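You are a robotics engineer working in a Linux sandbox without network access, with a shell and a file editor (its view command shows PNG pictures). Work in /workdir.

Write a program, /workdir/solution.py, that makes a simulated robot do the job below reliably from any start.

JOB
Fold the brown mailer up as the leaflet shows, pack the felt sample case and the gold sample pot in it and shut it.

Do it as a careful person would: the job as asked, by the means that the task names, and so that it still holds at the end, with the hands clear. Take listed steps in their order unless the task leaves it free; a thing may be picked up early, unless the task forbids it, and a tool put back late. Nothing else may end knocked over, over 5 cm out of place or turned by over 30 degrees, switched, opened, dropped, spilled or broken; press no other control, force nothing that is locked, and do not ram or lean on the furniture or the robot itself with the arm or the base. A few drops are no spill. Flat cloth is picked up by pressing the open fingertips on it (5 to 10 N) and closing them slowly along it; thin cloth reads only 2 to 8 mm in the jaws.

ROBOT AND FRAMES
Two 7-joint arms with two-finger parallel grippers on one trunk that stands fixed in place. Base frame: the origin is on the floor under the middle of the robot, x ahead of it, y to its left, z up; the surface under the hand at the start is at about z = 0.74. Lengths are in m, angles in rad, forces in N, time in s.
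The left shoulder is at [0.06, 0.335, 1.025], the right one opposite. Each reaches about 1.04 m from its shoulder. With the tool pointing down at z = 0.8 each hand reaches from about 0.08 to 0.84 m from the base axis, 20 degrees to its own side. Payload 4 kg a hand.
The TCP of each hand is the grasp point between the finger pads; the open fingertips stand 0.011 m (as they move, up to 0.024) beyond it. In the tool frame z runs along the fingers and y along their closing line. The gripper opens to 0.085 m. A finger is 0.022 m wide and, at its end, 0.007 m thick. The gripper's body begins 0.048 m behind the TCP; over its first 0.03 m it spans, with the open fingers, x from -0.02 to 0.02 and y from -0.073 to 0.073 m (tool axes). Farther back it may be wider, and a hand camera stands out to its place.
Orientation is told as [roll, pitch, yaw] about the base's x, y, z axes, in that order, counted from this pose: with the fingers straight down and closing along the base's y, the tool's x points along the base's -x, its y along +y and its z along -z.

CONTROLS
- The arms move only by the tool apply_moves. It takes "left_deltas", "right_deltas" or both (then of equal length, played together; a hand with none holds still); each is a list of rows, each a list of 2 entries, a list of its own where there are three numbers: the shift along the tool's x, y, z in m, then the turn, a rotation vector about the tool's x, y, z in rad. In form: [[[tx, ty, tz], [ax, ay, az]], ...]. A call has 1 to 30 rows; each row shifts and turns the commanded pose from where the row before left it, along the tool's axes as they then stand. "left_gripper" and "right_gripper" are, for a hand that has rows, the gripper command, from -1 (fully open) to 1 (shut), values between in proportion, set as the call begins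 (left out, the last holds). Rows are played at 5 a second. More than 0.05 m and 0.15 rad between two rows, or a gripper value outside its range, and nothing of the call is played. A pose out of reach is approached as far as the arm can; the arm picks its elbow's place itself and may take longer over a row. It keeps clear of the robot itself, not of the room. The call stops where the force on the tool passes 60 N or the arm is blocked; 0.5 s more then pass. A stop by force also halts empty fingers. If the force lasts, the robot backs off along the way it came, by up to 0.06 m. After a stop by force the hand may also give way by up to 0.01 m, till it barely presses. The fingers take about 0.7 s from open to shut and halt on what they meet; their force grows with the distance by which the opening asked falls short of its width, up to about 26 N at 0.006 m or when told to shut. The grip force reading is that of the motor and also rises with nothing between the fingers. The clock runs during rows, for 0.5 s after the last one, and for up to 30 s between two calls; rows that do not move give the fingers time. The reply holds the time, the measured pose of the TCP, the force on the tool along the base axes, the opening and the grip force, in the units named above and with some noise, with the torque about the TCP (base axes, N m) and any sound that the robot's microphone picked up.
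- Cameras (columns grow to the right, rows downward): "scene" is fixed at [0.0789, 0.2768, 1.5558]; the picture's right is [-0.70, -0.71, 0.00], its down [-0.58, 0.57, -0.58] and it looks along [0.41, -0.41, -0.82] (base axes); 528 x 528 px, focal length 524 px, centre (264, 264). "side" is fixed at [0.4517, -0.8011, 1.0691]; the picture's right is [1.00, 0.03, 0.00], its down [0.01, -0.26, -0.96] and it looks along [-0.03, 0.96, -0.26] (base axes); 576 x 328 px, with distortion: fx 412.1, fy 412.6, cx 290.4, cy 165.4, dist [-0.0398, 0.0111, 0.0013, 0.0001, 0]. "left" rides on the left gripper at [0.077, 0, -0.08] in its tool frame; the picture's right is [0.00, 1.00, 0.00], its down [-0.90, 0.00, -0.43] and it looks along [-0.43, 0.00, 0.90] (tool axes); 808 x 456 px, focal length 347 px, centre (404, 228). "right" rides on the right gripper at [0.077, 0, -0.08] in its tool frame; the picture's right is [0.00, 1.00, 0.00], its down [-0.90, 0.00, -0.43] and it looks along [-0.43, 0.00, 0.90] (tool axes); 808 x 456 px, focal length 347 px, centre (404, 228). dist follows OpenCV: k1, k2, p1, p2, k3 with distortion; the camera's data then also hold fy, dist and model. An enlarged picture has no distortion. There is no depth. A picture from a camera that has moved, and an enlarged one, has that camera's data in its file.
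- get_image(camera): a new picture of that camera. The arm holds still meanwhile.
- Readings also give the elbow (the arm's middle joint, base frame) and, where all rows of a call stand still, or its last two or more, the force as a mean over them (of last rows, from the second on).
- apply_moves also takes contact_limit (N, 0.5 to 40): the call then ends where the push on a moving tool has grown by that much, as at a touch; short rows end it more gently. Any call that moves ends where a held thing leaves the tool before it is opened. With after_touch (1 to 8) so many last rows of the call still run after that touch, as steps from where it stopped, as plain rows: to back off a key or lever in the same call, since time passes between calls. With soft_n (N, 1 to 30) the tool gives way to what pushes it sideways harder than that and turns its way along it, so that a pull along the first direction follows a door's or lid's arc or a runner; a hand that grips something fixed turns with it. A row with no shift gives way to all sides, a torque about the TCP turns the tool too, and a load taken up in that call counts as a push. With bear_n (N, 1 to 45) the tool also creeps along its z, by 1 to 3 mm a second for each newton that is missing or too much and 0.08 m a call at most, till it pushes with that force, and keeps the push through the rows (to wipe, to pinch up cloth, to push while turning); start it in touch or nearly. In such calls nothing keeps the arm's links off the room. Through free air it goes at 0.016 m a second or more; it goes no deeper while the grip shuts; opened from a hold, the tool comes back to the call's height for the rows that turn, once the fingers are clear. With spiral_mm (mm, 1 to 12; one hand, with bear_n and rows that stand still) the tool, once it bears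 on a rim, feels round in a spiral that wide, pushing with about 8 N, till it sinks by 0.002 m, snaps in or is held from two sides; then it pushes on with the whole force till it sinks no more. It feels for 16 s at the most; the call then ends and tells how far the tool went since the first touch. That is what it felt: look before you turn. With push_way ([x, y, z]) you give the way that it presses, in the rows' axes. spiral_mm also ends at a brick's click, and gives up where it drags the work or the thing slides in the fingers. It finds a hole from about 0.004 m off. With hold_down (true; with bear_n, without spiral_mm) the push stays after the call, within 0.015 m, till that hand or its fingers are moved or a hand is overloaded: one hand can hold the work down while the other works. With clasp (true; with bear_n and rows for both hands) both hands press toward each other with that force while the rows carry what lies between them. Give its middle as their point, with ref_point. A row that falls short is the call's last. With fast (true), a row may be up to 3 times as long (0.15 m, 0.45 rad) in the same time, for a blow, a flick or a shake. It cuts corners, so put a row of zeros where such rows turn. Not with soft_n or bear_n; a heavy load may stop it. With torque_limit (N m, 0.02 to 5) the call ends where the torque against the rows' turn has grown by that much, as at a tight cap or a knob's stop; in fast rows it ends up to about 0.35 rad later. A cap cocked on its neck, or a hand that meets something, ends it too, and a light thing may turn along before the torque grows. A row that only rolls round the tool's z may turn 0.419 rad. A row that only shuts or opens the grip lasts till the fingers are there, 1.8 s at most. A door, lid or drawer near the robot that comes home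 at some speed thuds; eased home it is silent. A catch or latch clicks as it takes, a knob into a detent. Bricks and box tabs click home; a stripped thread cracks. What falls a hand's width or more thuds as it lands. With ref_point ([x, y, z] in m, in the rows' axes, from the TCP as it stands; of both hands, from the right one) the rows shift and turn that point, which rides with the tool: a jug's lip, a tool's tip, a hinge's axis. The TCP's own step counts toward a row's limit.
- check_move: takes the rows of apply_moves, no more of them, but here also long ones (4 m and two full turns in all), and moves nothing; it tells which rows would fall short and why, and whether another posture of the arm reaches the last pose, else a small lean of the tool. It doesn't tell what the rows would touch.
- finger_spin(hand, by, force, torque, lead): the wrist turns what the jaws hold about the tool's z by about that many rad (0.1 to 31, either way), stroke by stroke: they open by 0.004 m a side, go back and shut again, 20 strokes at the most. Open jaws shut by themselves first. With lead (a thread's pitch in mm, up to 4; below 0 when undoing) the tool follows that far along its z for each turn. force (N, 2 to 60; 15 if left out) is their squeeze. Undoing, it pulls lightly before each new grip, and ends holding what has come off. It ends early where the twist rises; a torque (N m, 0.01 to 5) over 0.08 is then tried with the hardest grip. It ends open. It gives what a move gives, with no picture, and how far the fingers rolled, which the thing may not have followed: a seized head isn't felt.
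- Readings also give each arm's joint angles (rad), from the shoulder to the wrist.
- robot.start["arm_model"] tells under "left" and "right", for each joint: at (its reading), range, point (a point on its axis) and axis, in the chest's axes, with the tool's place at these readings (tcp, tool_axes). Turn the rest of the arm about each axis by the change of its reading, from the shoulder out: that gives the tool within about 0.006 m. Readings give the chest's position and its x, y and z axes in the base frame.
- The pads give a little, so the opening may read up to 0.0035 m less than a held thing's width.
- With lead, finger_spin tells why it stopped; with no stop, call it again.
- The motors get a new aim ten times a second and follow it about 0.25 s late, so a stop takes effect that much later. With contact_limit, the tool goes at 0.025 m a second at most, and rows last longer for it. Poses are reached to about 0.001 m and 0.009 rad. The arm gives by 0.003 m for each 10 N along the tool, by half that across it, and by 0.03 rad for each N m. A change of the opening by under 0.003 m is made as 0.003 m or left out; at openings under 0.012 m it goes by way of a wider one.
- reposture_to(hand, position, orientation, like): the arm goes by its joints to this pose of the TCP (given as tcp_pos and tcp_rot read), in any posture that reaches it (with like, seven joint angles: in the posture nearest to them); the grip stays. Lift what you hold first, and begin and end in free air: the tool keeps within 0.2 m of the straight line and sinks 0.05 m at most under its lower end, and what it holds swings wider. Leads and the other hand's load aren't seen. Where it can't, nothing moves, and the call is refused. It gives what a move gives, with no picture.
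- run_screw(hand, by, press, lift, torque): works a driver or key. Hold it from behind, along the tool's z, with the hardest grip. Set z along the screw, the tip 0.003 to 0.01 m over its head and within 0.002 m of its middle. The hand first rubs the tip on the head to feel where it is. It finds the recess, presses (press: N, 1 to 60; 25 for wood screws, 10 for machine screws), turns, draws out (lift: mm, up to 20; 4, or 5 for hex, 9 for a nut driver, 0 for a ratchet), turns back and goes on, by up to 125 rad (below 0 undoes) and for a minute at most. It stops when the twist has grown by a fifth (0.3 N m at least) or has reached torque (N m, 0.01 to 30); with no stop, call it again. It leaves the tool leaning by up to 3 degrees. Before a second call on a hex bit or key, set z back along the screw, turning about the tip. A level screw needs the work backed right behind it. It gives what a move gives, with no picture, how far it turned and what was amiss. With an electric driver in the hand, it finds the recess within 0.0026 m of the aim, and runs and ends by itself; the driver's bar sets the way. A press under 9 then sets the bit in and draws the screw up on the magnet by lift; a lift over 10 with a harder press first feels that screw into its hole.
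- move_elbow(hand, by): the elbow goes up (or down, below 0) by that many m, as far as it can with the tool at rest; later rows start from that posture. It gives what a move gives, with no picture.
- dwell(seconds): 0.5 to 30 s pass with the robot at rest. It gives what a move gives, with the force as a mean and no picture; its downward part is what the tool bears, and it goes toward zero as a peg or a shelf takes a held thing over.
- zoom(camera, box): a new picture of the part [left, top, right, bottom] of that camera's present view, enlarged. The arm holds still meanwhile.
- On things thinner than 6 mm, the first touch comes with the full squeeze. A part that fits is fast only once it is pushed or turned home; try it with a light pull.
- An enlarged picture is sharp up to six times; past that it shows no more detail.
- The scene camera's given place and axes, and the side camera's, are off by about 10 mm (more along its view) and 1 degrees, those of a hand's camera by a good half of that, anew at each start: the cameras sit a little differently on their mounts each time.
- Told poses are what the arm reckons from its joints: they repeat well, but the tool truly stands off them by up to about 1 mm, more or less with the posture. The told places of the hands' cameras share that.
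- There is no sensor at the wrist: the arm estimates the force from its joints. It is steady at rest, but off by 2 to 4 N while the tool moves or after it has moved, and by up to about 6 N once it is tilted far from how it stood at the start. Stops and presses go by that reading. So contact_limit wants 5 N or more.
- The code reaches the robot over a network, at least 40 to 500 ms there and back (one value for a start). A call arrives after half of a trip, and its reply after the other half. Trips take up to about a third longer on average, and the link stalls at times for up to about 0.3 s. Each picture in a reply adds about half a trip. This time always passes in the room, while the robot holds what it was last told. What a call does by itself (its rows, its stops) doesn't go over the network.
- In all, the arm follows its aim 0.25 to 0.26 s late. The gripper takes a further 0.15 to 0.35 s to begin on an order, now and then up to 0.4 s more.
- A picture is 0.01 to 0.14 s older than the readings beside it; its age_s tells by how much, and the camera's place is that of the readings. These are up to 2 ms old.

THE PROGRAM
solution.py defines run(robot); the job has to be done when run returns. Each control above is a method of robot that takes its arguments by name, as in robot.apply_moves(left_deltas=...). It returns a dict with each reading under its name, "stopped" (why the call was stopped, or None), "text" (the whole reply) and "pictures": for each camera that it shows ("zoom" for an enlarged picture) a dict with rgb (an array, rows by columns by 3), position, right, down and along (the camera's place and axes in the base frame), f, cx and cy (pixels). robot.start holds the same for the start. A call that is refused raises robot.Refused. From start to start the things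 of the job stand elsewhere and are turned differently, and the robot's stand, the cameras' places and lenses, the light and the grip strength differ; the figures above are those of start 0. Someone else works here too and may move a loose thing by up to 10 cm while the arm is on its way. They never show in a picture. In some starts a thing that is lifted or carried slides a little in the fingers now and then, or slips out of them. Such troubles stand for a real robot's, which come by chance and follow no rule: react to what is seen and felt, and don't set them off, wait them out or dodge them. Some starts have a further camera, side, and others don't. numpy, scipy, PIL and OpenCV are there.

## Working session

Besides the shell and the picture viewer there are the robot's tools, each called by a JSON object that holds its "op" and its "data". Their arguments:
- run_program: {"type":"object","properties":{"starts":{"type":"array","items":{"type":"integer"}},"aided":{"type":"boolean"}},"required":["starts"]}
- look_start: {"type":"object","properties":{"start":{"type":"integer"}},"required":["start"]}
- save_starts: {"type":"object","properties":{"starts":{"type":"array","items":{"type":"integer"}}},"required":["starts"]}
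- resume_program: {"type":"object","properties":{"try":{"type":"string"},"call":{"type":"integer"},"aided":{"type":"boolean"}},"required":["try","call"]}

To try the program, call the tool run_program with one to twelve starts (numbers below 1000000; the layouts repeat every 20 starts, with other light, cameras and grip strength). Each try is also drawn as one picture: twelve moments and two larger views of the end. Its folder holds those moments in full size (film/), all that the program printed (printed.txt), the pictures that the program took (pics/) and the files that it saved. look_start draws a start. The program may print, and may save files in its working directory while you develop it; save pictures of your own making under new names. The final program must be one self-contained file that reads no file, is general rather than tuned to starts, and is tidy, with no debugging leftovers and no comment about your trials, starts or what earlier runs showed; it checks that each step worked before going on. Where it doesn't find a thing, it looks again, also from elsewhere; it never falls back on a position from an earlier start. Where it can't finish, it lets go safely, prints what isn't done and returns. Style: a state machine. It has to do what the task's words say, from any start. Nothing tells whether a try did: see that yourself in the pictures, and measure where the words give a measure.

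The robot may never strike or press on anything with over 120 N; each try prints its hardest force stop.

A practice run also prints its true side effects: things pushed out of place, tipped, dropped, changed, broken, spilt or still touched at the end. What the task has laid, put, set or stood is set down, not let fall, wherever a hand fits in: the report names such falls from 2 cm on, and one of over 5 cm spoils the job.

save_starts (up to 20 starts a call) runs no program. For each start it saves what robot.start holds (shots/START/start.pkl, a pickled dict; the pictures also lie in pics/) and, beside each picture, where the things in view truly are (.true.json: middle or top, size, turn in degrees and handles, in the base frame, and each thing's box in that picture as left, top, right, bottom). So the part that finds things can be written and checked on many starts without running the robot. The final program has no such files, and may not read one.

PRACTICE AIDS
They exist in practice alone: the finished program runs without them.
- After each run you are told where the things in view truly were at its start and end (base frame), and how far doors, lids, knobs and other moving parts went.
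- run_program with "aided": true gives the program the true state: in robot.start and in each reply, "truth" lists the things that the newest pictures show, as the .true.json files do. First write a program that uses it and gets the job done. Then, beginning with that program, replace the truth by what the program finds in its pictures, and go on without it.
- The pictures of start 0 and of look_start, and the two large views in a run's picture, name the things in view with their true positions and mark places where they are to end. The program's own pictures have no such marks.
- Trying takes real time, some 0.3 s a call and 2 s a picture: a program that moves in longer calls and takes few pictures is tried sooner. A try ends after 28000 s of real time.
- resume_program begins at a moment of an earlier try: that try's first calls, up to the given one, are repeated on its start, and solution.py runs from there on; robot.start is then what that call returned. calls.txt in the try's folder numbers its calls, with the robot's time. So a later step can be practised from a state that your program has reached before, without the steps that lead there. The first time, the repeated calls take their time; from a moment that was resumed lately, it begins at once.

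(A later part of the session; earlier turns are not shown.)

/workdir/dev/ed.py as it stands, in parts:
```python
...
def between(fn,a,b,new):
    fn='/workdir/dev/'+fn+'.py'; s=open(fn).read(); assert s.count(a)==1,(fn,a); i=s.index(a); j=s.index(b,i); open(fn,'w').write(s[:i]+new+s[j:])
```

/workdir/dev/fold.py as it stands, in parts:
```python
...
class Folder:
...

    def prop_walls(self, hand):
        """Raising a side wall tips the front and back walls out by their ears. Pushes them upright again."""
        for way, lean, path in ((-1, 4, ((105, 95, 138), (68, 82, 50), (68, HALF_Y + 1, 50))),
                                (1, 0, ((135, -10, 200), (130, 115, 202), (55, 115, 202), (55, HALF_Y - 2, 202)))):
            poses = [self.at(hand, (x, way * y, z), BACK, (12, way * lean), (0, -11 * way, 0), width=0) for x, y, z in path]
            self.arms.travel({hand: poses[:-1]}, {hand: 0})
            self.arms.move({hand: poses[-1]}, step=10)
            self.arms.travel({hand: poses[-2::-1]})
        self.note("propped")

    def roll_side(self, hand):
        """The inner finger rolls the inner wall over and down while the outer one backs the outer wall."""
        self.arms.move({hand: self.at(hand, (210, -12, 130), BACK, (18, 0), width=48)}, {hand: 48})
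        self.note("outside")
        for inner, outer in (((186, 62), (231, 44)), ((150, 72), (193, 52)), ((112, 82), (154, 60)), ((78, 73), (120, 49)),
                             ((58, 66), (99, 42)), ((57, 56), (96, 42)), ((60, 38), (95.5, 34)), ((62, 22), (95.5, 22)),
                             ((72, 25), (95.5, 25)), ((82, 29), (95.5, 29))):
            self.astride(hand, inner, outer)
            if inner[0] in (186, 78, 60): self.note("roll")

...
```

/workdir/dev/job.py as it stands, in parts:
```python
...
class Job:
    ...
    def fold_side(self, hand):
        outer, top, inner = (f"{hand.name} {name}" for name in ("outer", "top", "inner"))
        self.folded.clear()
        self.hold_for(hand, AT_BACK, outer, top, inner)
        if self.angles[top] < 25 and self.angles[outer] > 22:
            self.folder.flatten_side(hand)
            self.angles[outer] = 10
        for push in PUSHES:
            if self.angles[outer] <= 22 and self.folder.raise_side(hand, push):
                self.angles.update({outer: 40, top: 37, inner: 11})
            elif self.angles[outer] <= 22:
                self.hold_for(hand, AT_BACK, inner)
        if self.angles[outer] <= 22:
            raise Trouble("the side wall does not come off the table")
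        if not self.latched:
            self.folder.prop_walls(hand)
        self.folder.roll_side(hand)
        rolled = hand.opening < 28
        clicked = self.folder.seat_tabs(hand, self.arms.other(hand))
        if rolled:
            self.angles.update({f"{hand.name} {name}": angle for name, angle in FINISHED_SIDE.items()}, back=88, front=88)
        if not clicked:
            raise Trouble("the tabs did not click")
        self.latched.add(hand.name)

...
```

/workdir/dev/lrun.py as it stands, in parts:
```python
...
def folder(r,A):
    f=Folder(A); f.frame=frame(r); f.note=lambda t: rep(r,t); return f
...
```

```bash
cd /workdir && cat dev/sight.py
```

```text
# ---------------------------------------------------------------- seeing

def box(x0, x1, y0, y1):
    return [(x0, y0), (x1, y0), (x1, y1), (x0, y1)]


def blank_panels():
    """name -> parent, a point and the direction of the crease between them, outline when flat."""
    ear = np.array([(90, 59.5), (138, 59.5), (142, 62.5), (142, 96.3), (117.5, 110.6), (90, 112.8)])
    wing = [(82.1, 118), (88, 118), (100, 123), (117, 139), (133, 163), (133, 200), (82.1, 218.5)]
    tuck = [(79, 225), (79, 258), (73.5, 272), (60, 277.5), (-60, 277.5), (-73.5, 272), (-79, 258), (-79, 225)]
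    panels = {"base": (None, (0, 0), (1, 0), box(-HALF_X, HALF_X, -HALF_Y, HALF_Y)),
              "front": ("base", (0, -HALF_Y), (-1, 0), box(-90, 90, -115.1, -HALF_Y)),
              "back": ("base", (0, HALF_Y), (1, 0), box(-90, 90, HALF_Y, 115.7)),
              "lid": ("back", (0, 115.7), (1, 0), box(-84.5, 84.5, 115.7, 225)),
              "tuck": ("lid", (0, 225), (1, 0), tuck)}
    for side, k in ("right ", 1), ("left ", -1):
        for name, parent, crease, outline in (
                ("front ear", "front", 90, ear * (1, -1)), ("back ear", "back", 90, ear), ("wing", "lid", 82.1, wing),
                ("outer", "base", HALF_X, box(HALF_X, 152.3, -57.3, 57.3)),
                ("top", side + "outer", 152.3, box(152.3, 159.1, -53, 53)),
                ("inner", side + "top", 159.1, [(159.1, -53), (216.3, -51), (216.3, 51), (159.1, 53)]),
                ("front tab", side + "inner", 216.3, box(210, 219, -41, -19)),
                ("back tab", side + "inner", 216.3, box(210, 219, 19, 41))):
            panels[side + name] = parent, (k * crease, 0), (0, -k), np.array(outline) * (k, 1)
    return panels


PANELS = blank_panels()


def slabs(angles):
    """The corners of each panel, both faces, when the creases stand at these angles."""
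    placed, corners = {None: (np.eye(3), np.zeros(3))}, []
    for name, (parent, point, axis, outline) in PANELS.items():
        axes, shift = placed[parent]
        if angles.get(name):
            point, fold = np.array([*point, CARD / 2]), turn(angles[name] * np.array([*axis, 0]))
            axes, shift = axes @ fold, shift + axes @ (point - fold @ point)
        placed[name] = axes, shift
        corners.append(np.array([(x, y, z) for z in (0, CARD) for x, y in outline]) @ axes.T + shift)
    return corners


def sample(image, pixels, outside=np.nan):
    flat = np.float32(pixels).reshape(-1, pixels.shape[-2], 2)
    return cv2.remap(image, flat[..., 0], flat[..., 1], cv2.INTER_LINEAR, borderValue=outside).reshape(pixels.shape[:-1])


class Camera:
    """What is learnt about a hand's camera: how it sits on its mount and how it shows brown card."""

    def __init__(self):
        self.mount, self.card = np.zeros(6), None

    def learn_card(self, views):
        """Card and table fill most of the pictures, and the card is browner by a known step."""
        tints = np.concatenate([view.tint[::3, ::3][view.lit[::3, ::3]] for view in views])
        brown = tints @ [1, 0.5]
        counts, levels = np.histogram(brown, np.arange(-0.5, 0.9, 0.01))
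        counts = cv2.GaussianBlur(np.float32(counts), (0, 0), 2).ravel()
        step = round(CARD_STEP / 0.01)
        level = levels[step + np.argmax(counts[step:] * counts[:-step])]
        self.card = np.median(tints[abs(brown - level) < 0.06], 0)


class View:
    """A picture from a hand's camera. Dark parts and the hand's grey pads tell nothing."""

    def __init__(self, picture, camera, pads):
        self.camera, self.rgb = camera, picture["rgb"]
        self.position = np.array(picture["position"]) * 1000
        self.axes = np.array([picture["right"], picture["down"], picture["along"]])
        self.focal = np.array([picture["f"], picture.get("fy", picture["f"])])
        self.centre = np.array([picture["cx"], picture["cy"]]) - 0.5
        if "dist" in picture:
            lens = np.vstack([np.c_[np.diag(self.focal), self.centre], [0, 0, 1]])
            self.rgb = cv2.undistort(self.rgb, lens, np.array(picture["dist"], float))
        logs = np.log(cv2.GaussianBlur(np.float32(self.rgb), (0, 0), 1.0) + 4)
        self.light, self.tint = logs.mean(2), logs[..., :2] - logs[..., 1:]
        self.lit = (self.light > np.percentile(self.light, 70) - DARK) & (self.silhouette(pads) == 0)

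    @cached_property
    def card(self):
        """1 on card, 0 on the table."""
        return np.float32(1 + (self.tint - self.camera.card) @ [1, 0.5] / CARD_STEP)

    @cached_property
    def evidence(self):
        """1 on card, -1 on the table, 0 where something else hides both."""
        known = self.lit & (self.card > -0.5) & (self.card < 1.9)
        return np.float32(np.clip(2 * self.card - 1, -1, 1) * known)

    def forget(self):
        """Drops what was worked out from the card's colour."""
        for name in "card", "evidence":
            vars(self).pop(name, None)

    def eye(self, mount=None):
        mount = self.camera.mount if mount is None else mount
        return self.position + mount[:3] @ self.axes, turn(mount[3:]).T @ self.axes

    def project(self, points, mount=None):
        position, axes = self.eye(mount)
        seen = (points - position) @ axes.T
        return seen[..., :2] / np.maximum(seen[..., 2:], 20) * self.focal + self.centre

    def cast(self, pixels, height):
        """Where the rays through these pixels come down to this height over the table."""
        position, axes = self.eye()
        rays = np.c_[(pixels - self.centre) / self.focal, np.ones(len(pixels))] @ axes
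        return (position + rays * (TABLE + height - position[2]) / np.minimum(rays[:, 2:], -0.05))[:, :2]

    def silhouette(self, solids):
        mask = np.zeros(self.light.shape, np.uint8)
        for corners in solids:
            cv2.fillConvexPoly(mask, cv2.convexHull(np.int32(self.project(corners) * 8)), 1, shift=3)
        return mask

    def fill(self, solids):
        """How many pixels within the solids' outline belong to the table around it, and how many show card."""
        mask = cv2.erode(self.silhouette(solids), np.ones((5, 5))) > 0
        labels = cv2.connectedComponents(np.uint8((self.evidence < -0.5) | ~mask))[1]
        return np.isin(labels[mask], np.unique(labels[~mask])).sum(), (self.evidence[mask] > 0.5).sum()

    def rim(self, solids):
        """Points on the solids' joint outline: two corners and the share of the second, and the normal."""
        mask, first, rows = np.float32(self.silhouette(solids)), 0, []
        for corners in solids:
            pixels = self.project(corners)
            hull = cv2.convexHull(np.float32(pixels), returnPoints=False).ravel()
            for a, b in zip(hull, np.roll(hull, -1)):
                count = int(np.linalg.norm(corners[a] - corners[b]) / 6)
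                along = (pixels[b] - pixels[a]) / (np.linalg.norm(pixels[b] - pixels[a]) + 1e-9)
                rows += [(first + a, first + b, (k + 0.5) / count, along[1], -along[0]) for k in range(count)]
            first += len(corners)
        rows = np.array(rows)
        pixels = self.project(between_corners(np.vstack(solids), rows))
        beyond = sample(mask, pixels[:, None] + np.array([2.5, 4, 6])[:, None] * rows[:, None, 3:])
        free = (beyond < 0.1).all(1)
        return rows[free], pixels[free]

    def edges(self, pixels, normals, reach):
        """How far along each normal the card gives way to the table; nan where it doesn't."""
        offsets = np.arange(-reach - 5, reach + 6)
        lines = pixels[:, None] + offsets[:, None] * normals[:, None]
        card = np.lib.stride_tricks.sliding_window_view(sample(self.card, lines), 11, 1)
        lit = np.lib.stride_tricks.sliding_window_view(sample(np.float32(self.lit), lines), 11, 1)
        inner, outer = card[..., :3].mean(2), card[..., -3:].mean(2)
        step = (abs(inner - 1.15) < 0.5) & (abs(outer) < 0.45) & (lit[..., -3:].min(2) > 0.5)
        with np.errstate(invalid="ignore", divide="ignore"):
            shift = np.clip((card - outer[..., None]) / (inner - outer)[..., None], 0, 1).sum(2) - 5.5
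        cost = np.where(step & (abs(shift) < 1), abs(shift) + abs(offsets[5:-5]), np.inf)
        best, each = cost.argmin(1), np.arange(len(pixels))
        return np.where(np.isfinite(cost[each, best]), offsets[5:-5][best] + shift[each, best], np.nan)


def between_corners(corners, rows):
    share = rows[:, 2:3]
    return corners[rows[:, 0].astype(int)] * (1 - share) + corners[rows[:, 1].astype(int)] * share


def solids_at(pose, angles):
    frame = table_frame(pose)
    return [frame.world(corners) for corners in slabs(angles)]


def search(views, angles, middle, reach):
    """The pose (x, y, yaw), within reach of the middle one, at which the mailer covers most card."""
    spots = []
    for corners in slabs(angles):
        face = corners[len(corners) // 2:]
        for a, b in zip(face, np.roll(face, 1, 0)):
            count = int(np.linalg.norm(b - a) / 22)
            spots += [0.94 * (a + (b - a) * (k + 0.5) / count) + 0.06 * face.mean(0) for k in range(count)]
    spots = np.array(spots)
    for step in (15, 15, 6), (5, 5, 2):
        axes = [m + s * np.arange(-round(r / s), round(r / s) + 1) for m, r, s in zip(middle, reach, step)]
        shifts = np.array([(x, y, TABLE) for x in axes[0] for y in axes[1]])
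        scores = []
        for yaw in axes[2]:
            points = np.float32(shifts[:, None] + spots @ turn([0, 0, yaw]).T)
            votes = np.array([sample(view.evidence, view.project(points), 0) for view in views])
            scores.append((votes.sum(0) / (abs(votes).sum(0) + 0.5)).sum(1))
        best = np.unravel_index(np.argmax(scores), np.shape(scores))
        middle, reach = np.array([*shifts[best[1], :2], axes[2][best[0]]]), step
    return middle


def cover(views, pose, angles):
    """How many more pixels of card than of table lie within the mailer's outline."""
    solids = solids_at(pose, angles)
    return -sum(np.subtract(*view.fill(solids)) for view in views)


def gauge(views, pose, angles, unsure):
    """Tries each unsure crease through its swing. Where the pictures don't tell, it stays as expected."""
    expected, angles = angles, dict(angles)
    for name in list(unsure) * min(len(unsure), 2):
        guess = expected.get(name, 0)
        angles[name] = max((guess, *range(*SWINGS.get(name.split()[-1], (0, 111)), 10)),
                           key=lambda a: cover(views, pose, {**angles, name: a}) - 5 * abs(a - guess))
    return angles


class Fit:
    """Lays the mailer's outline on the pictures' edges. Loose creases and the mounts may be fitted too."""

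    def __init__(self, views, pose, angles, loose, cameras=()):
        def unpack(v):
            mounts = v[3 + len(loose):].reshape(-1, 6)
            return {**angles, **dict(zip(loose, v[3:]))}, dict(zip(cameras, mounts))

        def misses(v):
            creases, mounts = unpack(v)
            corners = np.vstack(solids_at(v, creases))
            return np.concatenate([(view.project(between_corners(corners, rows), mounts.get(view.camera)) * rows[:, 3:]).sum(1) - found
                                   for view, rows, found in matches])

        def costs(v):
            miss = misses(v)
            return np.r_[np.sign(miss) * scale * np.sqrt(np.log1p((miss / scale) ** 2)), (v - prior) / spread]

        prior = np.array([*pose, *(angles[name] for name in loose), *np.zeros(6 * len(cameras))], float)
        spread = np.array([50, 50, 20, *loose.values(), *MOUNT_SPREAD * len(cameras)])
        values = prior.copy()
        for reach, scale in ((24, 8), (16, 5))[:2 * bool(cameras)] + ((12, 4), (6, 2), (3, 1), (3, 1)):
            solids, matches = solids_at(values, unpack(values)[0]), []
            for view in views:
                rows, pixels = view.rim(solids)
                offset = view.edges(pixels, rows[:, 3:], reach) if len(rows) else np.zeros(0)
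                good = np.isfinite(offset)
                matches.append((view, rows[good], ((pixels * rows[:, 3:]).sum(1) + offset)[good]))
            result = least_squares(costs, values, x_scale=np.minimum(spread, 5), max_nfev=12, ftol=1e-4)
            values = result.x
            self.angles, mounts = unpack(values)
            for camera, mount in mounts.items():
                camera.mount = mount
        self.pose, self.points = values[:3], len(misses(values))
        self.error = np.sqrt(np.mean(misses(values) ** 2)) if self.points else np.inf
        self.doubt = np.sqrt(np.diag(np.linalg.inv(result.jac.T @ result.jac)))[:3]
        bare, card = np.sum([view.fill(solids_at(values, self.angles)) for view in views], 0)
        self.bare = bare / max(bare + card, 1)
        self.sound = self.points > 60 and self.bare < 0.04 and self.doubt.max() < 1.5


def patches(view, mask, height):
    """The outlines of a mask's patches that lie wholly in the picture, cast at this height."""
    mask = cv2.morphologyEx(np.uint8(mask), cv2.MORPH_OPEN, np.ones((2, 2)))
    for contour in cv2.findContours(mask, cv2.RETR_EXTERNAL, cv2.CHAIN_APPROX_NONE)[0]:
        pixels = cv2.convexHull(contour)[:, 0] - 0.5
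        if len(contour) > 25 and pixels.min() > 2 and (pixels.max(0) < np.array(mask.shape[::-1]) - 3).all():
            yield np.float32(view.cast(pixels, height))


def find_pot(view, floor=0.0):
    """The pot by its round red lid: x, y and, as it has none, a heading of 0."""
    for outline in patches(view, view.tint[..., 0] - view.camera.card[0] > 0.3, floor + 14):
        middle, sides, _ = cv2.minAreaRect(outline)
        if 38 < min(sides) < 50 and max(sides) < 58:
            return np.array([*middle, 0])


def find_case(view, floor=0.0):
    """The case by the yellow field on its white lid: x, y and the heading of its long side."""
    red, yellow = np.moveaxis(view.tint - view.camera.card, 2, 0)
    for outline in patches(view, (yellow > 0.17) & (red < 0.2) & (red > -0.15), floor + 17):
        middle, sides, angle = cv2.minAreaRect(outline)
        if abs(max(sides) - FIELD[0]) < 6 and abs(min(sides) - FIELD[1]) < 5:
            field = Frame(*middle, TABLE + floor + 17, angle + 90 * (sides[1] > sides[0]))
            strip = np.array([(x, y, 0) for x in range(-24, 25, 3) for y in range(19, 28, 2)])
            shades = [sample(view.card, view.project(field.world(strip * (1, k, 1)))[None], 0).mean() for k in (1, -1)]
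            return np.array([*field.world((0, np.sign(shades[1] - shades[0]) * FIELD[2], 0))[:2], field.yaw])


def bare_table(view):
    """The large smooth regions of the table's colour."""
    colours = cv2.GaussianBlur(np.dstack([0.5 * view.light, view.tint]), (0, 0), 1.3)
    slope = np.sqrt((cv2.Sobel(colours, -1, 1, 0) ** 2 + cv2.Sobel(colours, -1, 0, 1) ** 2).sum(2)) / 8
    smooth = cv2.morphologyEx(np.uint8(slope < max(0.012, 2 * np.percentile(slope, 35))), cv2.MORPH_OPEN, np.ones((5, 5)))
    _, labels, stats, _ = cv2.connectedComponentsWithStats(smooth & view.lit)
    return np.isin(labels, [k for k in np.flatnonzero(stats[:, 4] > 3000) if k and -0.14 < np.median(view.card[labels == k]) < 0.27])


class Chart:
    """The table from above: how far each spot is from the table's edges and from what must stay put."""
    STEP, CORNER, SIZE = 5.0, np.array([100.0, -650.0]), (160, 270)

    def __init__(self, views, mailer, things):
        self.cells = np.stack(np.indices(self.SIZE), -1) * self.STEP + self.CORNER
        points = np.dstack([self.cells, np.full(self.SIZE, TABLE)])
        free = sum(sample(np.float32(bare_table(view)), view.project(points), 0) for view in views) > 0.5
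        free |= self.distance([corners[:, :2] for corners in solids_at(mailer, {})]) < 14
        for thing in things:
            free |= np.linalg.norm(self.cells - thing[:2], axis=2) < 60
        labels = cv2.connectedComponents(cv2.medianBlur(np.uint8(free), 5))[1]
        free = labels == labels[self.index(mailer[:2])]
        self.near = np.median(self.cells[free.argmax(0)[free.any(0)], 0, 0])
        free &= self.cells[..., 0] >= self.near
        self.room = self.distance_map(np.pad(free, 1))[1:-1, 1:-1] - self.distance_map(~free)

    def distance_map(self, mask):
        return cv2.distanceTransform(np.uint8(mask), cv2.DIST_L2, 5) * self.STEP

    def distance(self, outlines):
        """How far each spot is from these convex outlines."""
        mask = np.ones(self.SIZE, np.uint8)
        for outline in outlines:
            cv2.fillConvexPoly(mask, cv2.convexHull(np.int32(np.transpose(self.index(outline)[::-1])).copy()), 0)
        return self.distance_map(mask)

    def index(self, points):
        cells = np.clip(np.round((np.asarray(points) - self.CORNER) / self.STEP), 0, np.array(self.SIZE) - 1)
        return tuple(np.moveaxis(cells.astype(int), -1, 0))

    def room_at(self, points):
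        return self.room[self.index(np.asarray(points)[..., :2])]

    def places(self):
        """Where to lift the lid off the table and where to fold the rest, both square to the robot."""
        for y in np.arange(WORK_Y, WORK_Y + 150, 5):
            ahead = np.array([[(x, y + side) for x in np.arange(500, 900, 5)] for side in range(-90, 91, 15)])
            foot = 500 + 5 * np.argmax((self.room_at(ahead) <= 0).any(0))
            x = np.clip(foot - 325, 325, 370)
            if self.near + 97 < x < self.near + 140:                # the front wall must not end at the table's edge
                x = max(self.near + 97, 300)
            first, second = square_frame(x, y), square_frame(np.clip(foot - 220, 420, 460), y)
            if self.room_at(second.world([(248, -26, 0), (248, 2, 0), (220, 55, 0), (180, 135, 0)])).min() > 5:
                break
        return first, second

    def swept(self, mailer, first, second):
        """How far each spot is from where the blank will slide and the fingers will work low down."""
        poses = [mailer + (first.pose - mailer) * [shift, shift, t] for t in np.linspace(0, 1.1, 12) for shift in (t, min(1, 2 * t))]
        outlines = [corners for pose in poses for corners in solids_at(pose, {})]
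        outlines += [corners for t in (0.5, 1.15) for corners in solids_at(first.pose + t * (second.pose - first.pose), {"back": 90})]
        for area in box(-248, 248, -26, 2), box(-180, 180, 0, 135), box(-120, 120, -135, 0), box(-205, 205, 0, 330):
            outlines.append(second.world(np.c_[area, np.zeros(4)]))
        return self.distance([outline[:, :2] for outline in outlines])

    def parking(self, swept, thing, radius, other, hand):
        """The nearest spot for a thing that is out of the way and easy to pick from."""
        reach = np.linalg.norm(self.cells - (SHOULDER[0], -hand.side * SHOULDER[1]), axis=2)
        margin = np.minimum.reduce([self.room - radius - 8, swept - radius, 660 - reach, reach - 260,
                                    np.linalg.norm(self.cells - other[:2], axis=2) - 100])
        cost = np.linalg.norm(self.cells - thing[:2], axis=2) - 40 * np.minimum(margin, 18)
        return self.cells[np.unravel_index(cost.argmin(), self.SIZE)]


SWINGS = {"ear": (-50, 91), "lid": (-20, 91), "outer": (0, 91)}
WORK_Y, SHOULDER = -55, (60, 335)
FIELD = 47.5, 18, 7
CARD_STEP, DARK = 0.205, 0.9
MOUNT_SPREAD = [6, 6, 16, 0.7, 0.7, 0.7]
```

```bash
cd /workdir && cat dev/build.py dev/rj.py dev/ed.py dev/sm dev/lg; ls /tmp/sm /tmp/lg /tmp/flt
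```

```text
"""build.py [dev k=v ...] | final"""
import sys,re,base64,zlib
src=''.join(open(f'/workdir/dev/{f}.py').read() for f in('motion','fold','sight','job'))
if sys.argv[1]=='dev':
    o=dict(HELP='False',LAST='99',NOTES='()',SNAPS='(4,7,8,10,12,15,16)',FIRST='None',PATCH='""',RESUME='None'); o.update(a.split('=',1) for a in sys.argv[2:])
    if o['RESUME']!='None':
        import pickle; b=open(o['RESUME'],'rb').read(); print('resume at call',pickle.loads(b)[0]); o['RESUME']=repr(base64.b64encode(zlib.compress(b)))
    src+=open('/workdir/dev/rj.py').read()+''.join(f'{k}={v}\n' for k,v in o.items())
else:
    src=re.sub(r'\n *self\.(folder\.)?note\(.*\)','',src).replace('    def note(self, tag):\n        pass\n\n','')
open('/workdir/solution.py','w').write(src); compile(src,'s','exec'); print(src.count('\n'),'lines')


# ---- development helpers
import pickle, time
from PIL import Image
LOG=open('log.txt','w',buffering=1)
def log(*a): print(*a,file=LOG)
LONG={n:n+{'front':' wall','back':' wall','tuck':' flap','outer':' wall','inner':' wall'}.get(n.split()[-1],'') for n in PANELS if 'tab' not in n and n!='base'}
for _s in('left','right'): LONG[_s+' wing']=_s+' lid wing'; LONG[_s+' top']=_s+' wall top'
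def short(n): w=n.split(); return n if len(w)==1 else w[0][0]+{'front':'fe','back':'be','outer':'out','inner':'in'}.get(w[1],w[1])
class Spy:
    def __init__(s,robot): s.r=robot; s.start=robot.start; s.Refused=robot.Refused; s.n=0; s.elb=0; s.q6=[9,9]; s.T={}; s.F=0
    def __getattr__(s,k):
        def call(**a):
            q=getattr(s.r,k)(**a); s.n+=1
            if 'left_elbow' in q:
                s.elb=max(s.elb,q['left_elbow'][1]*1000); s.q6=[min(m,q[h+'_joint angles'][5]) for m,h in zip(s.q6,('left','right'))]; s.T={}
            s.T.update({t['name'].replace('brown mailer ',''):t for t in q.get('truth',[])})
            if k in('move_elbow','reposture_to'): log('  #',s.n,k[:6],a['hand'][0],'E',round(q['left_elbow'][1]*1000),np.round(q[a['hand']+'_joint angles'],1))
            if k not in('get_image','zoom'):
                for l in q['text'].split('\n'):
                    if l.strip() and not l.startswith(('time','left_','right_','chest','left joints','right joints')) and not any(x in l for x in('as much as was asked','stops so far','left the tool','hardest press')) and k!='move_elbow' and not('contact_limit' in a and 'passed its limit' not in l and l.startswith('stopped')): log('  #',s.n,l[:170])
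            return q
        return call
def true_pose(T):
    b=T['brown mailer']; K={'front wall':(0,-56.5),'back wall':(0,56.5),'left outer wall':(-93.2,0),'right outer wall':(93.2,0)}
    for k,sg in(('left',-1),('right',1)):
        if abs(T.get(k+' outer wall',{}).get('now',9))<1: K[k+' wall top']=(sg*152.3,0); K[k+' inner wall']=(sg*159.1,0)
    def f(p):
        F=Frame(p[0],p[1],0,p[2]); e=[F.world([*v,0])[:2]-np.array(T[k]['pivot'][:2])*1000 for k,v in K.items() if k in T]
        return np.concatenate(e+[p[:2]-np.array(b['centre'][:2])*1000,[p[2]-b['yaw']]])
    return least_squares(f,[b['centre'][0]*1000,b['centre'][1]*1000,b['yaw']]).x
def true_angles(T): return {n:T[l]['now'] for n,l in LONG.items() if l in T}
def run(robot):
    global Fit
    S=Spy(robot); J=Job(S); A=J.arms; F=J.folder; imgs=[]; tracks=[]; cams={}; H={None:None,'left':J.left,'right':J.right}; nm=lambda h:h and h.name
    def snap(tag):
        name='side' if 'side' in robot.start.get('pictures',{}) else 'scene'
        if name not in cams: cams[name]=S.get_image(camera=name)['pictures'][name]
        c=cams[name]; d=(F.frame.origin+[30,0,90])/1000-c['position']; z=d@c['along']; u=d@c['right']/z*c['f']+c['cx']; v=d@c['down']/z*c['f']+c['cy']; h=.17/z*c['f']; Hh,W=c['rgb'].shape[:2]
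        im=S.zoom(camera=name,box=[max(0,int(u-h*1.25)),max(0,int(v-h)),min(W-1,int(u+h*1.25)),min(Hh-1,int(v+h))])['pictures']['zoom']['rgb']
        im=cv2.resize(im,(400,320),interpolation=cv2.INTER_AREA); im=np.clip(im*(130/np.median(im)),0,255).astype('uint8'); cv2.putText(im,tag,(4,16),0,0.55,(255,0,0),2); imgs.append(im)
        f=imgs+[im*0]*(-len(imgs)%5); Image.fromarray(np.vstack([np.hstack(f[i:i+5]) for i in range(0,len(f),5)])).save('sheet.jpg',quality=88)
    def line(tag):
        T=S.T; b=T.get('brown mailer')
        log(f'{tag:10s} #{S.n} t{A.reply["time"]:.0f}',*([np.round(np.array(b['centre'][:2])*1000).astype(int),b['yaw'],b['tilt']] if b else []),' '.join(f'{short(k)}{a:.0f}' for k,a in (true_angles(T) or J.angles).items() if abs(a)>2),
            *[f'{h.name[0].upper()}{h.force.round().astype(int).tolist()}w{h.opening:.0f}'.replace(' ','') for h in A.hands],f'E{S.elb:.0f} q6',np.round(S.q6,1)); S.elb=0; S.q6=[9,9]
    def note(tag):
        if tag in NOTES: snap(tag)
        line('  '+tag)
    F.note=note; track=J.track; plain=Fit; fits=[]
    def Fit(*a): fits.append(plain(*a)); return fits[-1]
    def tr(views,unsure):
        before=(F.frame.pose,dict(J.angles)); fits.clear(); t0=time.process_time(); ok=track(views,unsure); T=S.T; f=fits[-1] if not ok else next(x for x in fits if x.angles is J.angles)
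        tp=true_pose(T) if 'brown mailer' in T else None; ta=true_angles(T)
        tracks.append(dict(n=S.n,cams=[(nm(h),v.position,v.axes) for v in views for h in A.hands if J.cameras[h] is v.camera],before=before,unsure=unsure,true=(tp,ta),latched=set(J.latched),open={h.name:h.opening for h in A.hands},cal={h.name:vars(J.cameras[h]) for h in A.hands}))
        pickle.dump(tracks,open('tracks.pkl','wb'))
        e=f.pose-tp if tp is not None else f.pose; off={k:(round(f.angles.get(k,0)),round(a)) for k,a in ta.items() if abs(f.angles.get(k,0)-a)>(8 if k in unsure else 20)}
        log(f'    see #{S.n}',ok,len(fits),e.round(1),f'n{f.points} e{f.error:.1f} b{f.bare:.3f} d{f.doubt.max():.1f} {time.process_time()-t0:.1f}s',*[f'{short(k)}{v}'.replace(' ','') for k,v in off.items()],*([f'{short(k)}{f.angles[k]:.0f}' for k in unsure] if tp is None else []))
        if HELP and tp is not None and(not ok or abs(e).max()>4 or any(k in unsure and abs(v[0]-v[1])>25 for k,v in off.items())):
            log('    HELPED'); F.frame=table_frame(tp); J.angles={**J.angles,**{k:a for k,a in ta.items() if abs(a)>2 or k in J.angles}}; return True
        return ok
    J.track=tr; spot=J.spot
    def sp(item,views):
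        ok=spot(item,views); t=S.T.get(item.name)
        log('    spot',item.name[-4:],ok,*([item.pose.round(1)] if ok else []),*([np.array(t['centre'])*1000,t['yaw'],t.get('tilt')] if t else [])); return ok
    J.spot=sp; names=list(J.states)
    def dump(i):
        pickle.dump((S.n,i,[vars(h) for h in A.hands],[vars(J.cameras[h]) for h in A.hands],J.angles,J.latched,vars(J.chart) if J.chart else None,*[x and x.pose for x in(J.first,J.second,F.frame)],nm(F.holder),F.held,nm(F.clamper),[(t.pose,nm(t.hand)) for t in(J.case,J.pot)]),open(f'state{i}.pkl','wb'))
    first=0
    if RESUME:
        import base64,zlib
        S.n,first,hs,cs,J.angles,J.latched,ch,a,b,c,ho,F.held,cl,its=pickle.loads(zlib.decompress(base64.b64decode(RESUME))); J.first,J.second,F.frame=map(table_frame,(a,b,c)); J.angles={**dict.fromkeys(PANELS,0),**J.angles}
        J.chart=Chart.__new__(Chart); vars(J.chart).update(ch); F.holder,F.clamper=H[ho],H[cl]
        for h,v,c in zip(A.hands,hs,cs): vars(h).update(v); vars(J.cameras[h]).update(c)
        for t,(p,h) in zip((J.case,J.pot),its): t.pose,t.hand=p,H[h]
    if FIRST is not None: first=FIRST
    if RESUME: J.folded={k for k,a in J.angles.items() if a>50 and 'wing' in k}
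    exec(PATCH,globals(),dict(J=J,F=F,A=A,S=S,log=log,line=line,snap=snap))
    seen=set()
    def wrap(i,act):
        def go():
            if i>LAST: raise StopIteration
            if i not in seen: dump(i)
            seen.add(i); act()
            if i in SNAPS: snap(f'{i} {names[i][-16:]}')
            line(f'{i} {names[i][-12:]}')
            if i==0: log('    plan',F.frame.pose.round(),J.first.pose,J.second.pose,[c.mount.round(1) for c in J.cameras.values()])
        return go
    J.states={k:(wrap(i,v[0]),v[1] if v[1] in names[first:] else None) for i,(k,v) in enumerate(J.states.items()) if i>=first}
    retreat=J.retreat
    def rt():
        import sys; log('TROUBLE',sys.exc_info()[1]); snap('TROUBLE'); line('trouble'); log('    q',np.round(A.reply['left_joint angles'],1),np.round(A.reply['right_joint angles'],1)); retreat()
    J.retreat=rt
    try: J.run()
    except StopIteration: pass
def sub(fn,a,b):
    fn='/workdir/dev/'+fn+'.py'; s=open(fn).read(); assert s.count(a)==1,(fn,a,s.count(a)); open(fn,'w').write(s.replace(a,b))
def between(fn,a,b,new):
    fn='/workdir/dev/'+fn+'.py'; s=open(fn).read(); assert s.count(a)==1,(fn,a); i=s.index(a); j=s.index(b,i); open(fn,'w').write(s[:i]+new+s[j:])
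#!/bin/bash
# summary of a run's log: troubles, odd replies, big vision errors, key states
for r in "$@"; do echo "== $r"; python3 - $r/log.txt <<'P'
import sys,re
L=open(sys.argv[1]).read().split('\n'); E=0; out=[]
for l in L:
    m=re.search(r' E(\d+) q6',l)
    if m: E=max(E,int(m.group(1)))
    s=l.strip()
    if s.startswith('see'):
        m=re.match(r'see #\d+ (\w+) (\d) \[([^\]]*)\]',s); e=[abs(float(x)) for x in m.group(3).split()]
        off=[(k,int(a),int(b)) for k,a,b in re.findall(r'(\w+)\((-?\d+),(-?\d+)\)',s)]
        if m.group(1)=='False' or (max(e)<50 and max(e)>3.2) or any(abs(a-b)>27 for k,a,b in off): out.append(s)
    elif s.startswith(('TROUBLE','trouble','HELPED')): out.append(s)
    elif s.startswith('#') and not re.search('move_e|repost|click|: row 1$',s): out.append(s)
    elif re.match(r'(8|10|14|15|16) |bent.*lid',s):
        keys={'8':'rtop|rin','10':'ltop|lin','14':'.wing','15':'lid|tuck','16':'lid|tuck|.top','bent':'lid|tuck'}[s.split()[0]]
        out.append('>'+s.split()[0]+':'+' '.join(re.findall(r'\b(?:%s)-?\d+'%keys,s))+(' '+' '.join(re.findall(r'#\d+ t\d+',s)) if s.startswith('16') else ''))
t=''
for o in out:
    o=re.sub(r' [lr](fe|be|out)(8[5-9]|9[0-4])| (back|front)(8[6-9]|9[01])|; the commanded.*| \(the readings.*|approached as far as the arm can: |\(1 is at the shoulder\)','',o)[:170]
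    t+=(' '+o) if o[0]=='>' else '\n  '+o+'\n'
print(re.sub('\n+','\n',t).strip('\n'),'Emax',E)
P
done
grep -v "^    see.*True [12] \[[ -]*[01]\.[0-9]* [ -]*[01]\.[0-9]* [ -]*0\.[0-9]* *\].*s$" | grep -v "out of reach, approached as far as the arm can: row 1$" | sed -E 's/ [lr](fe|be|out|top|in)(8[5-9]|9[0-4])//g; s/ (back|front)(8[6-9]|9[01])//g; s/; the commanded.*//; s/ \(the readings.*//; s/approached as far as the arm can: //; s/\(1 is at the shoulder\)//' | cut -c1-190
/tmp/flt
/tmp/lg
/tmp/sm
```

```bash
cd /workdir && python - <<'E'
import sys; sys.path.insert(0,'dev'); from ed import *
between('fold','    def prop_walls(self, hand):','    def roll_side(self, hand):','')
sub('job','''        if not self.latched:
            self.folder.prop_walls(hand)
''','')
E
python dev/build.py dev 'SNAPS=(4,8,10,12,15,16)'
```

```text
1703 lines
```

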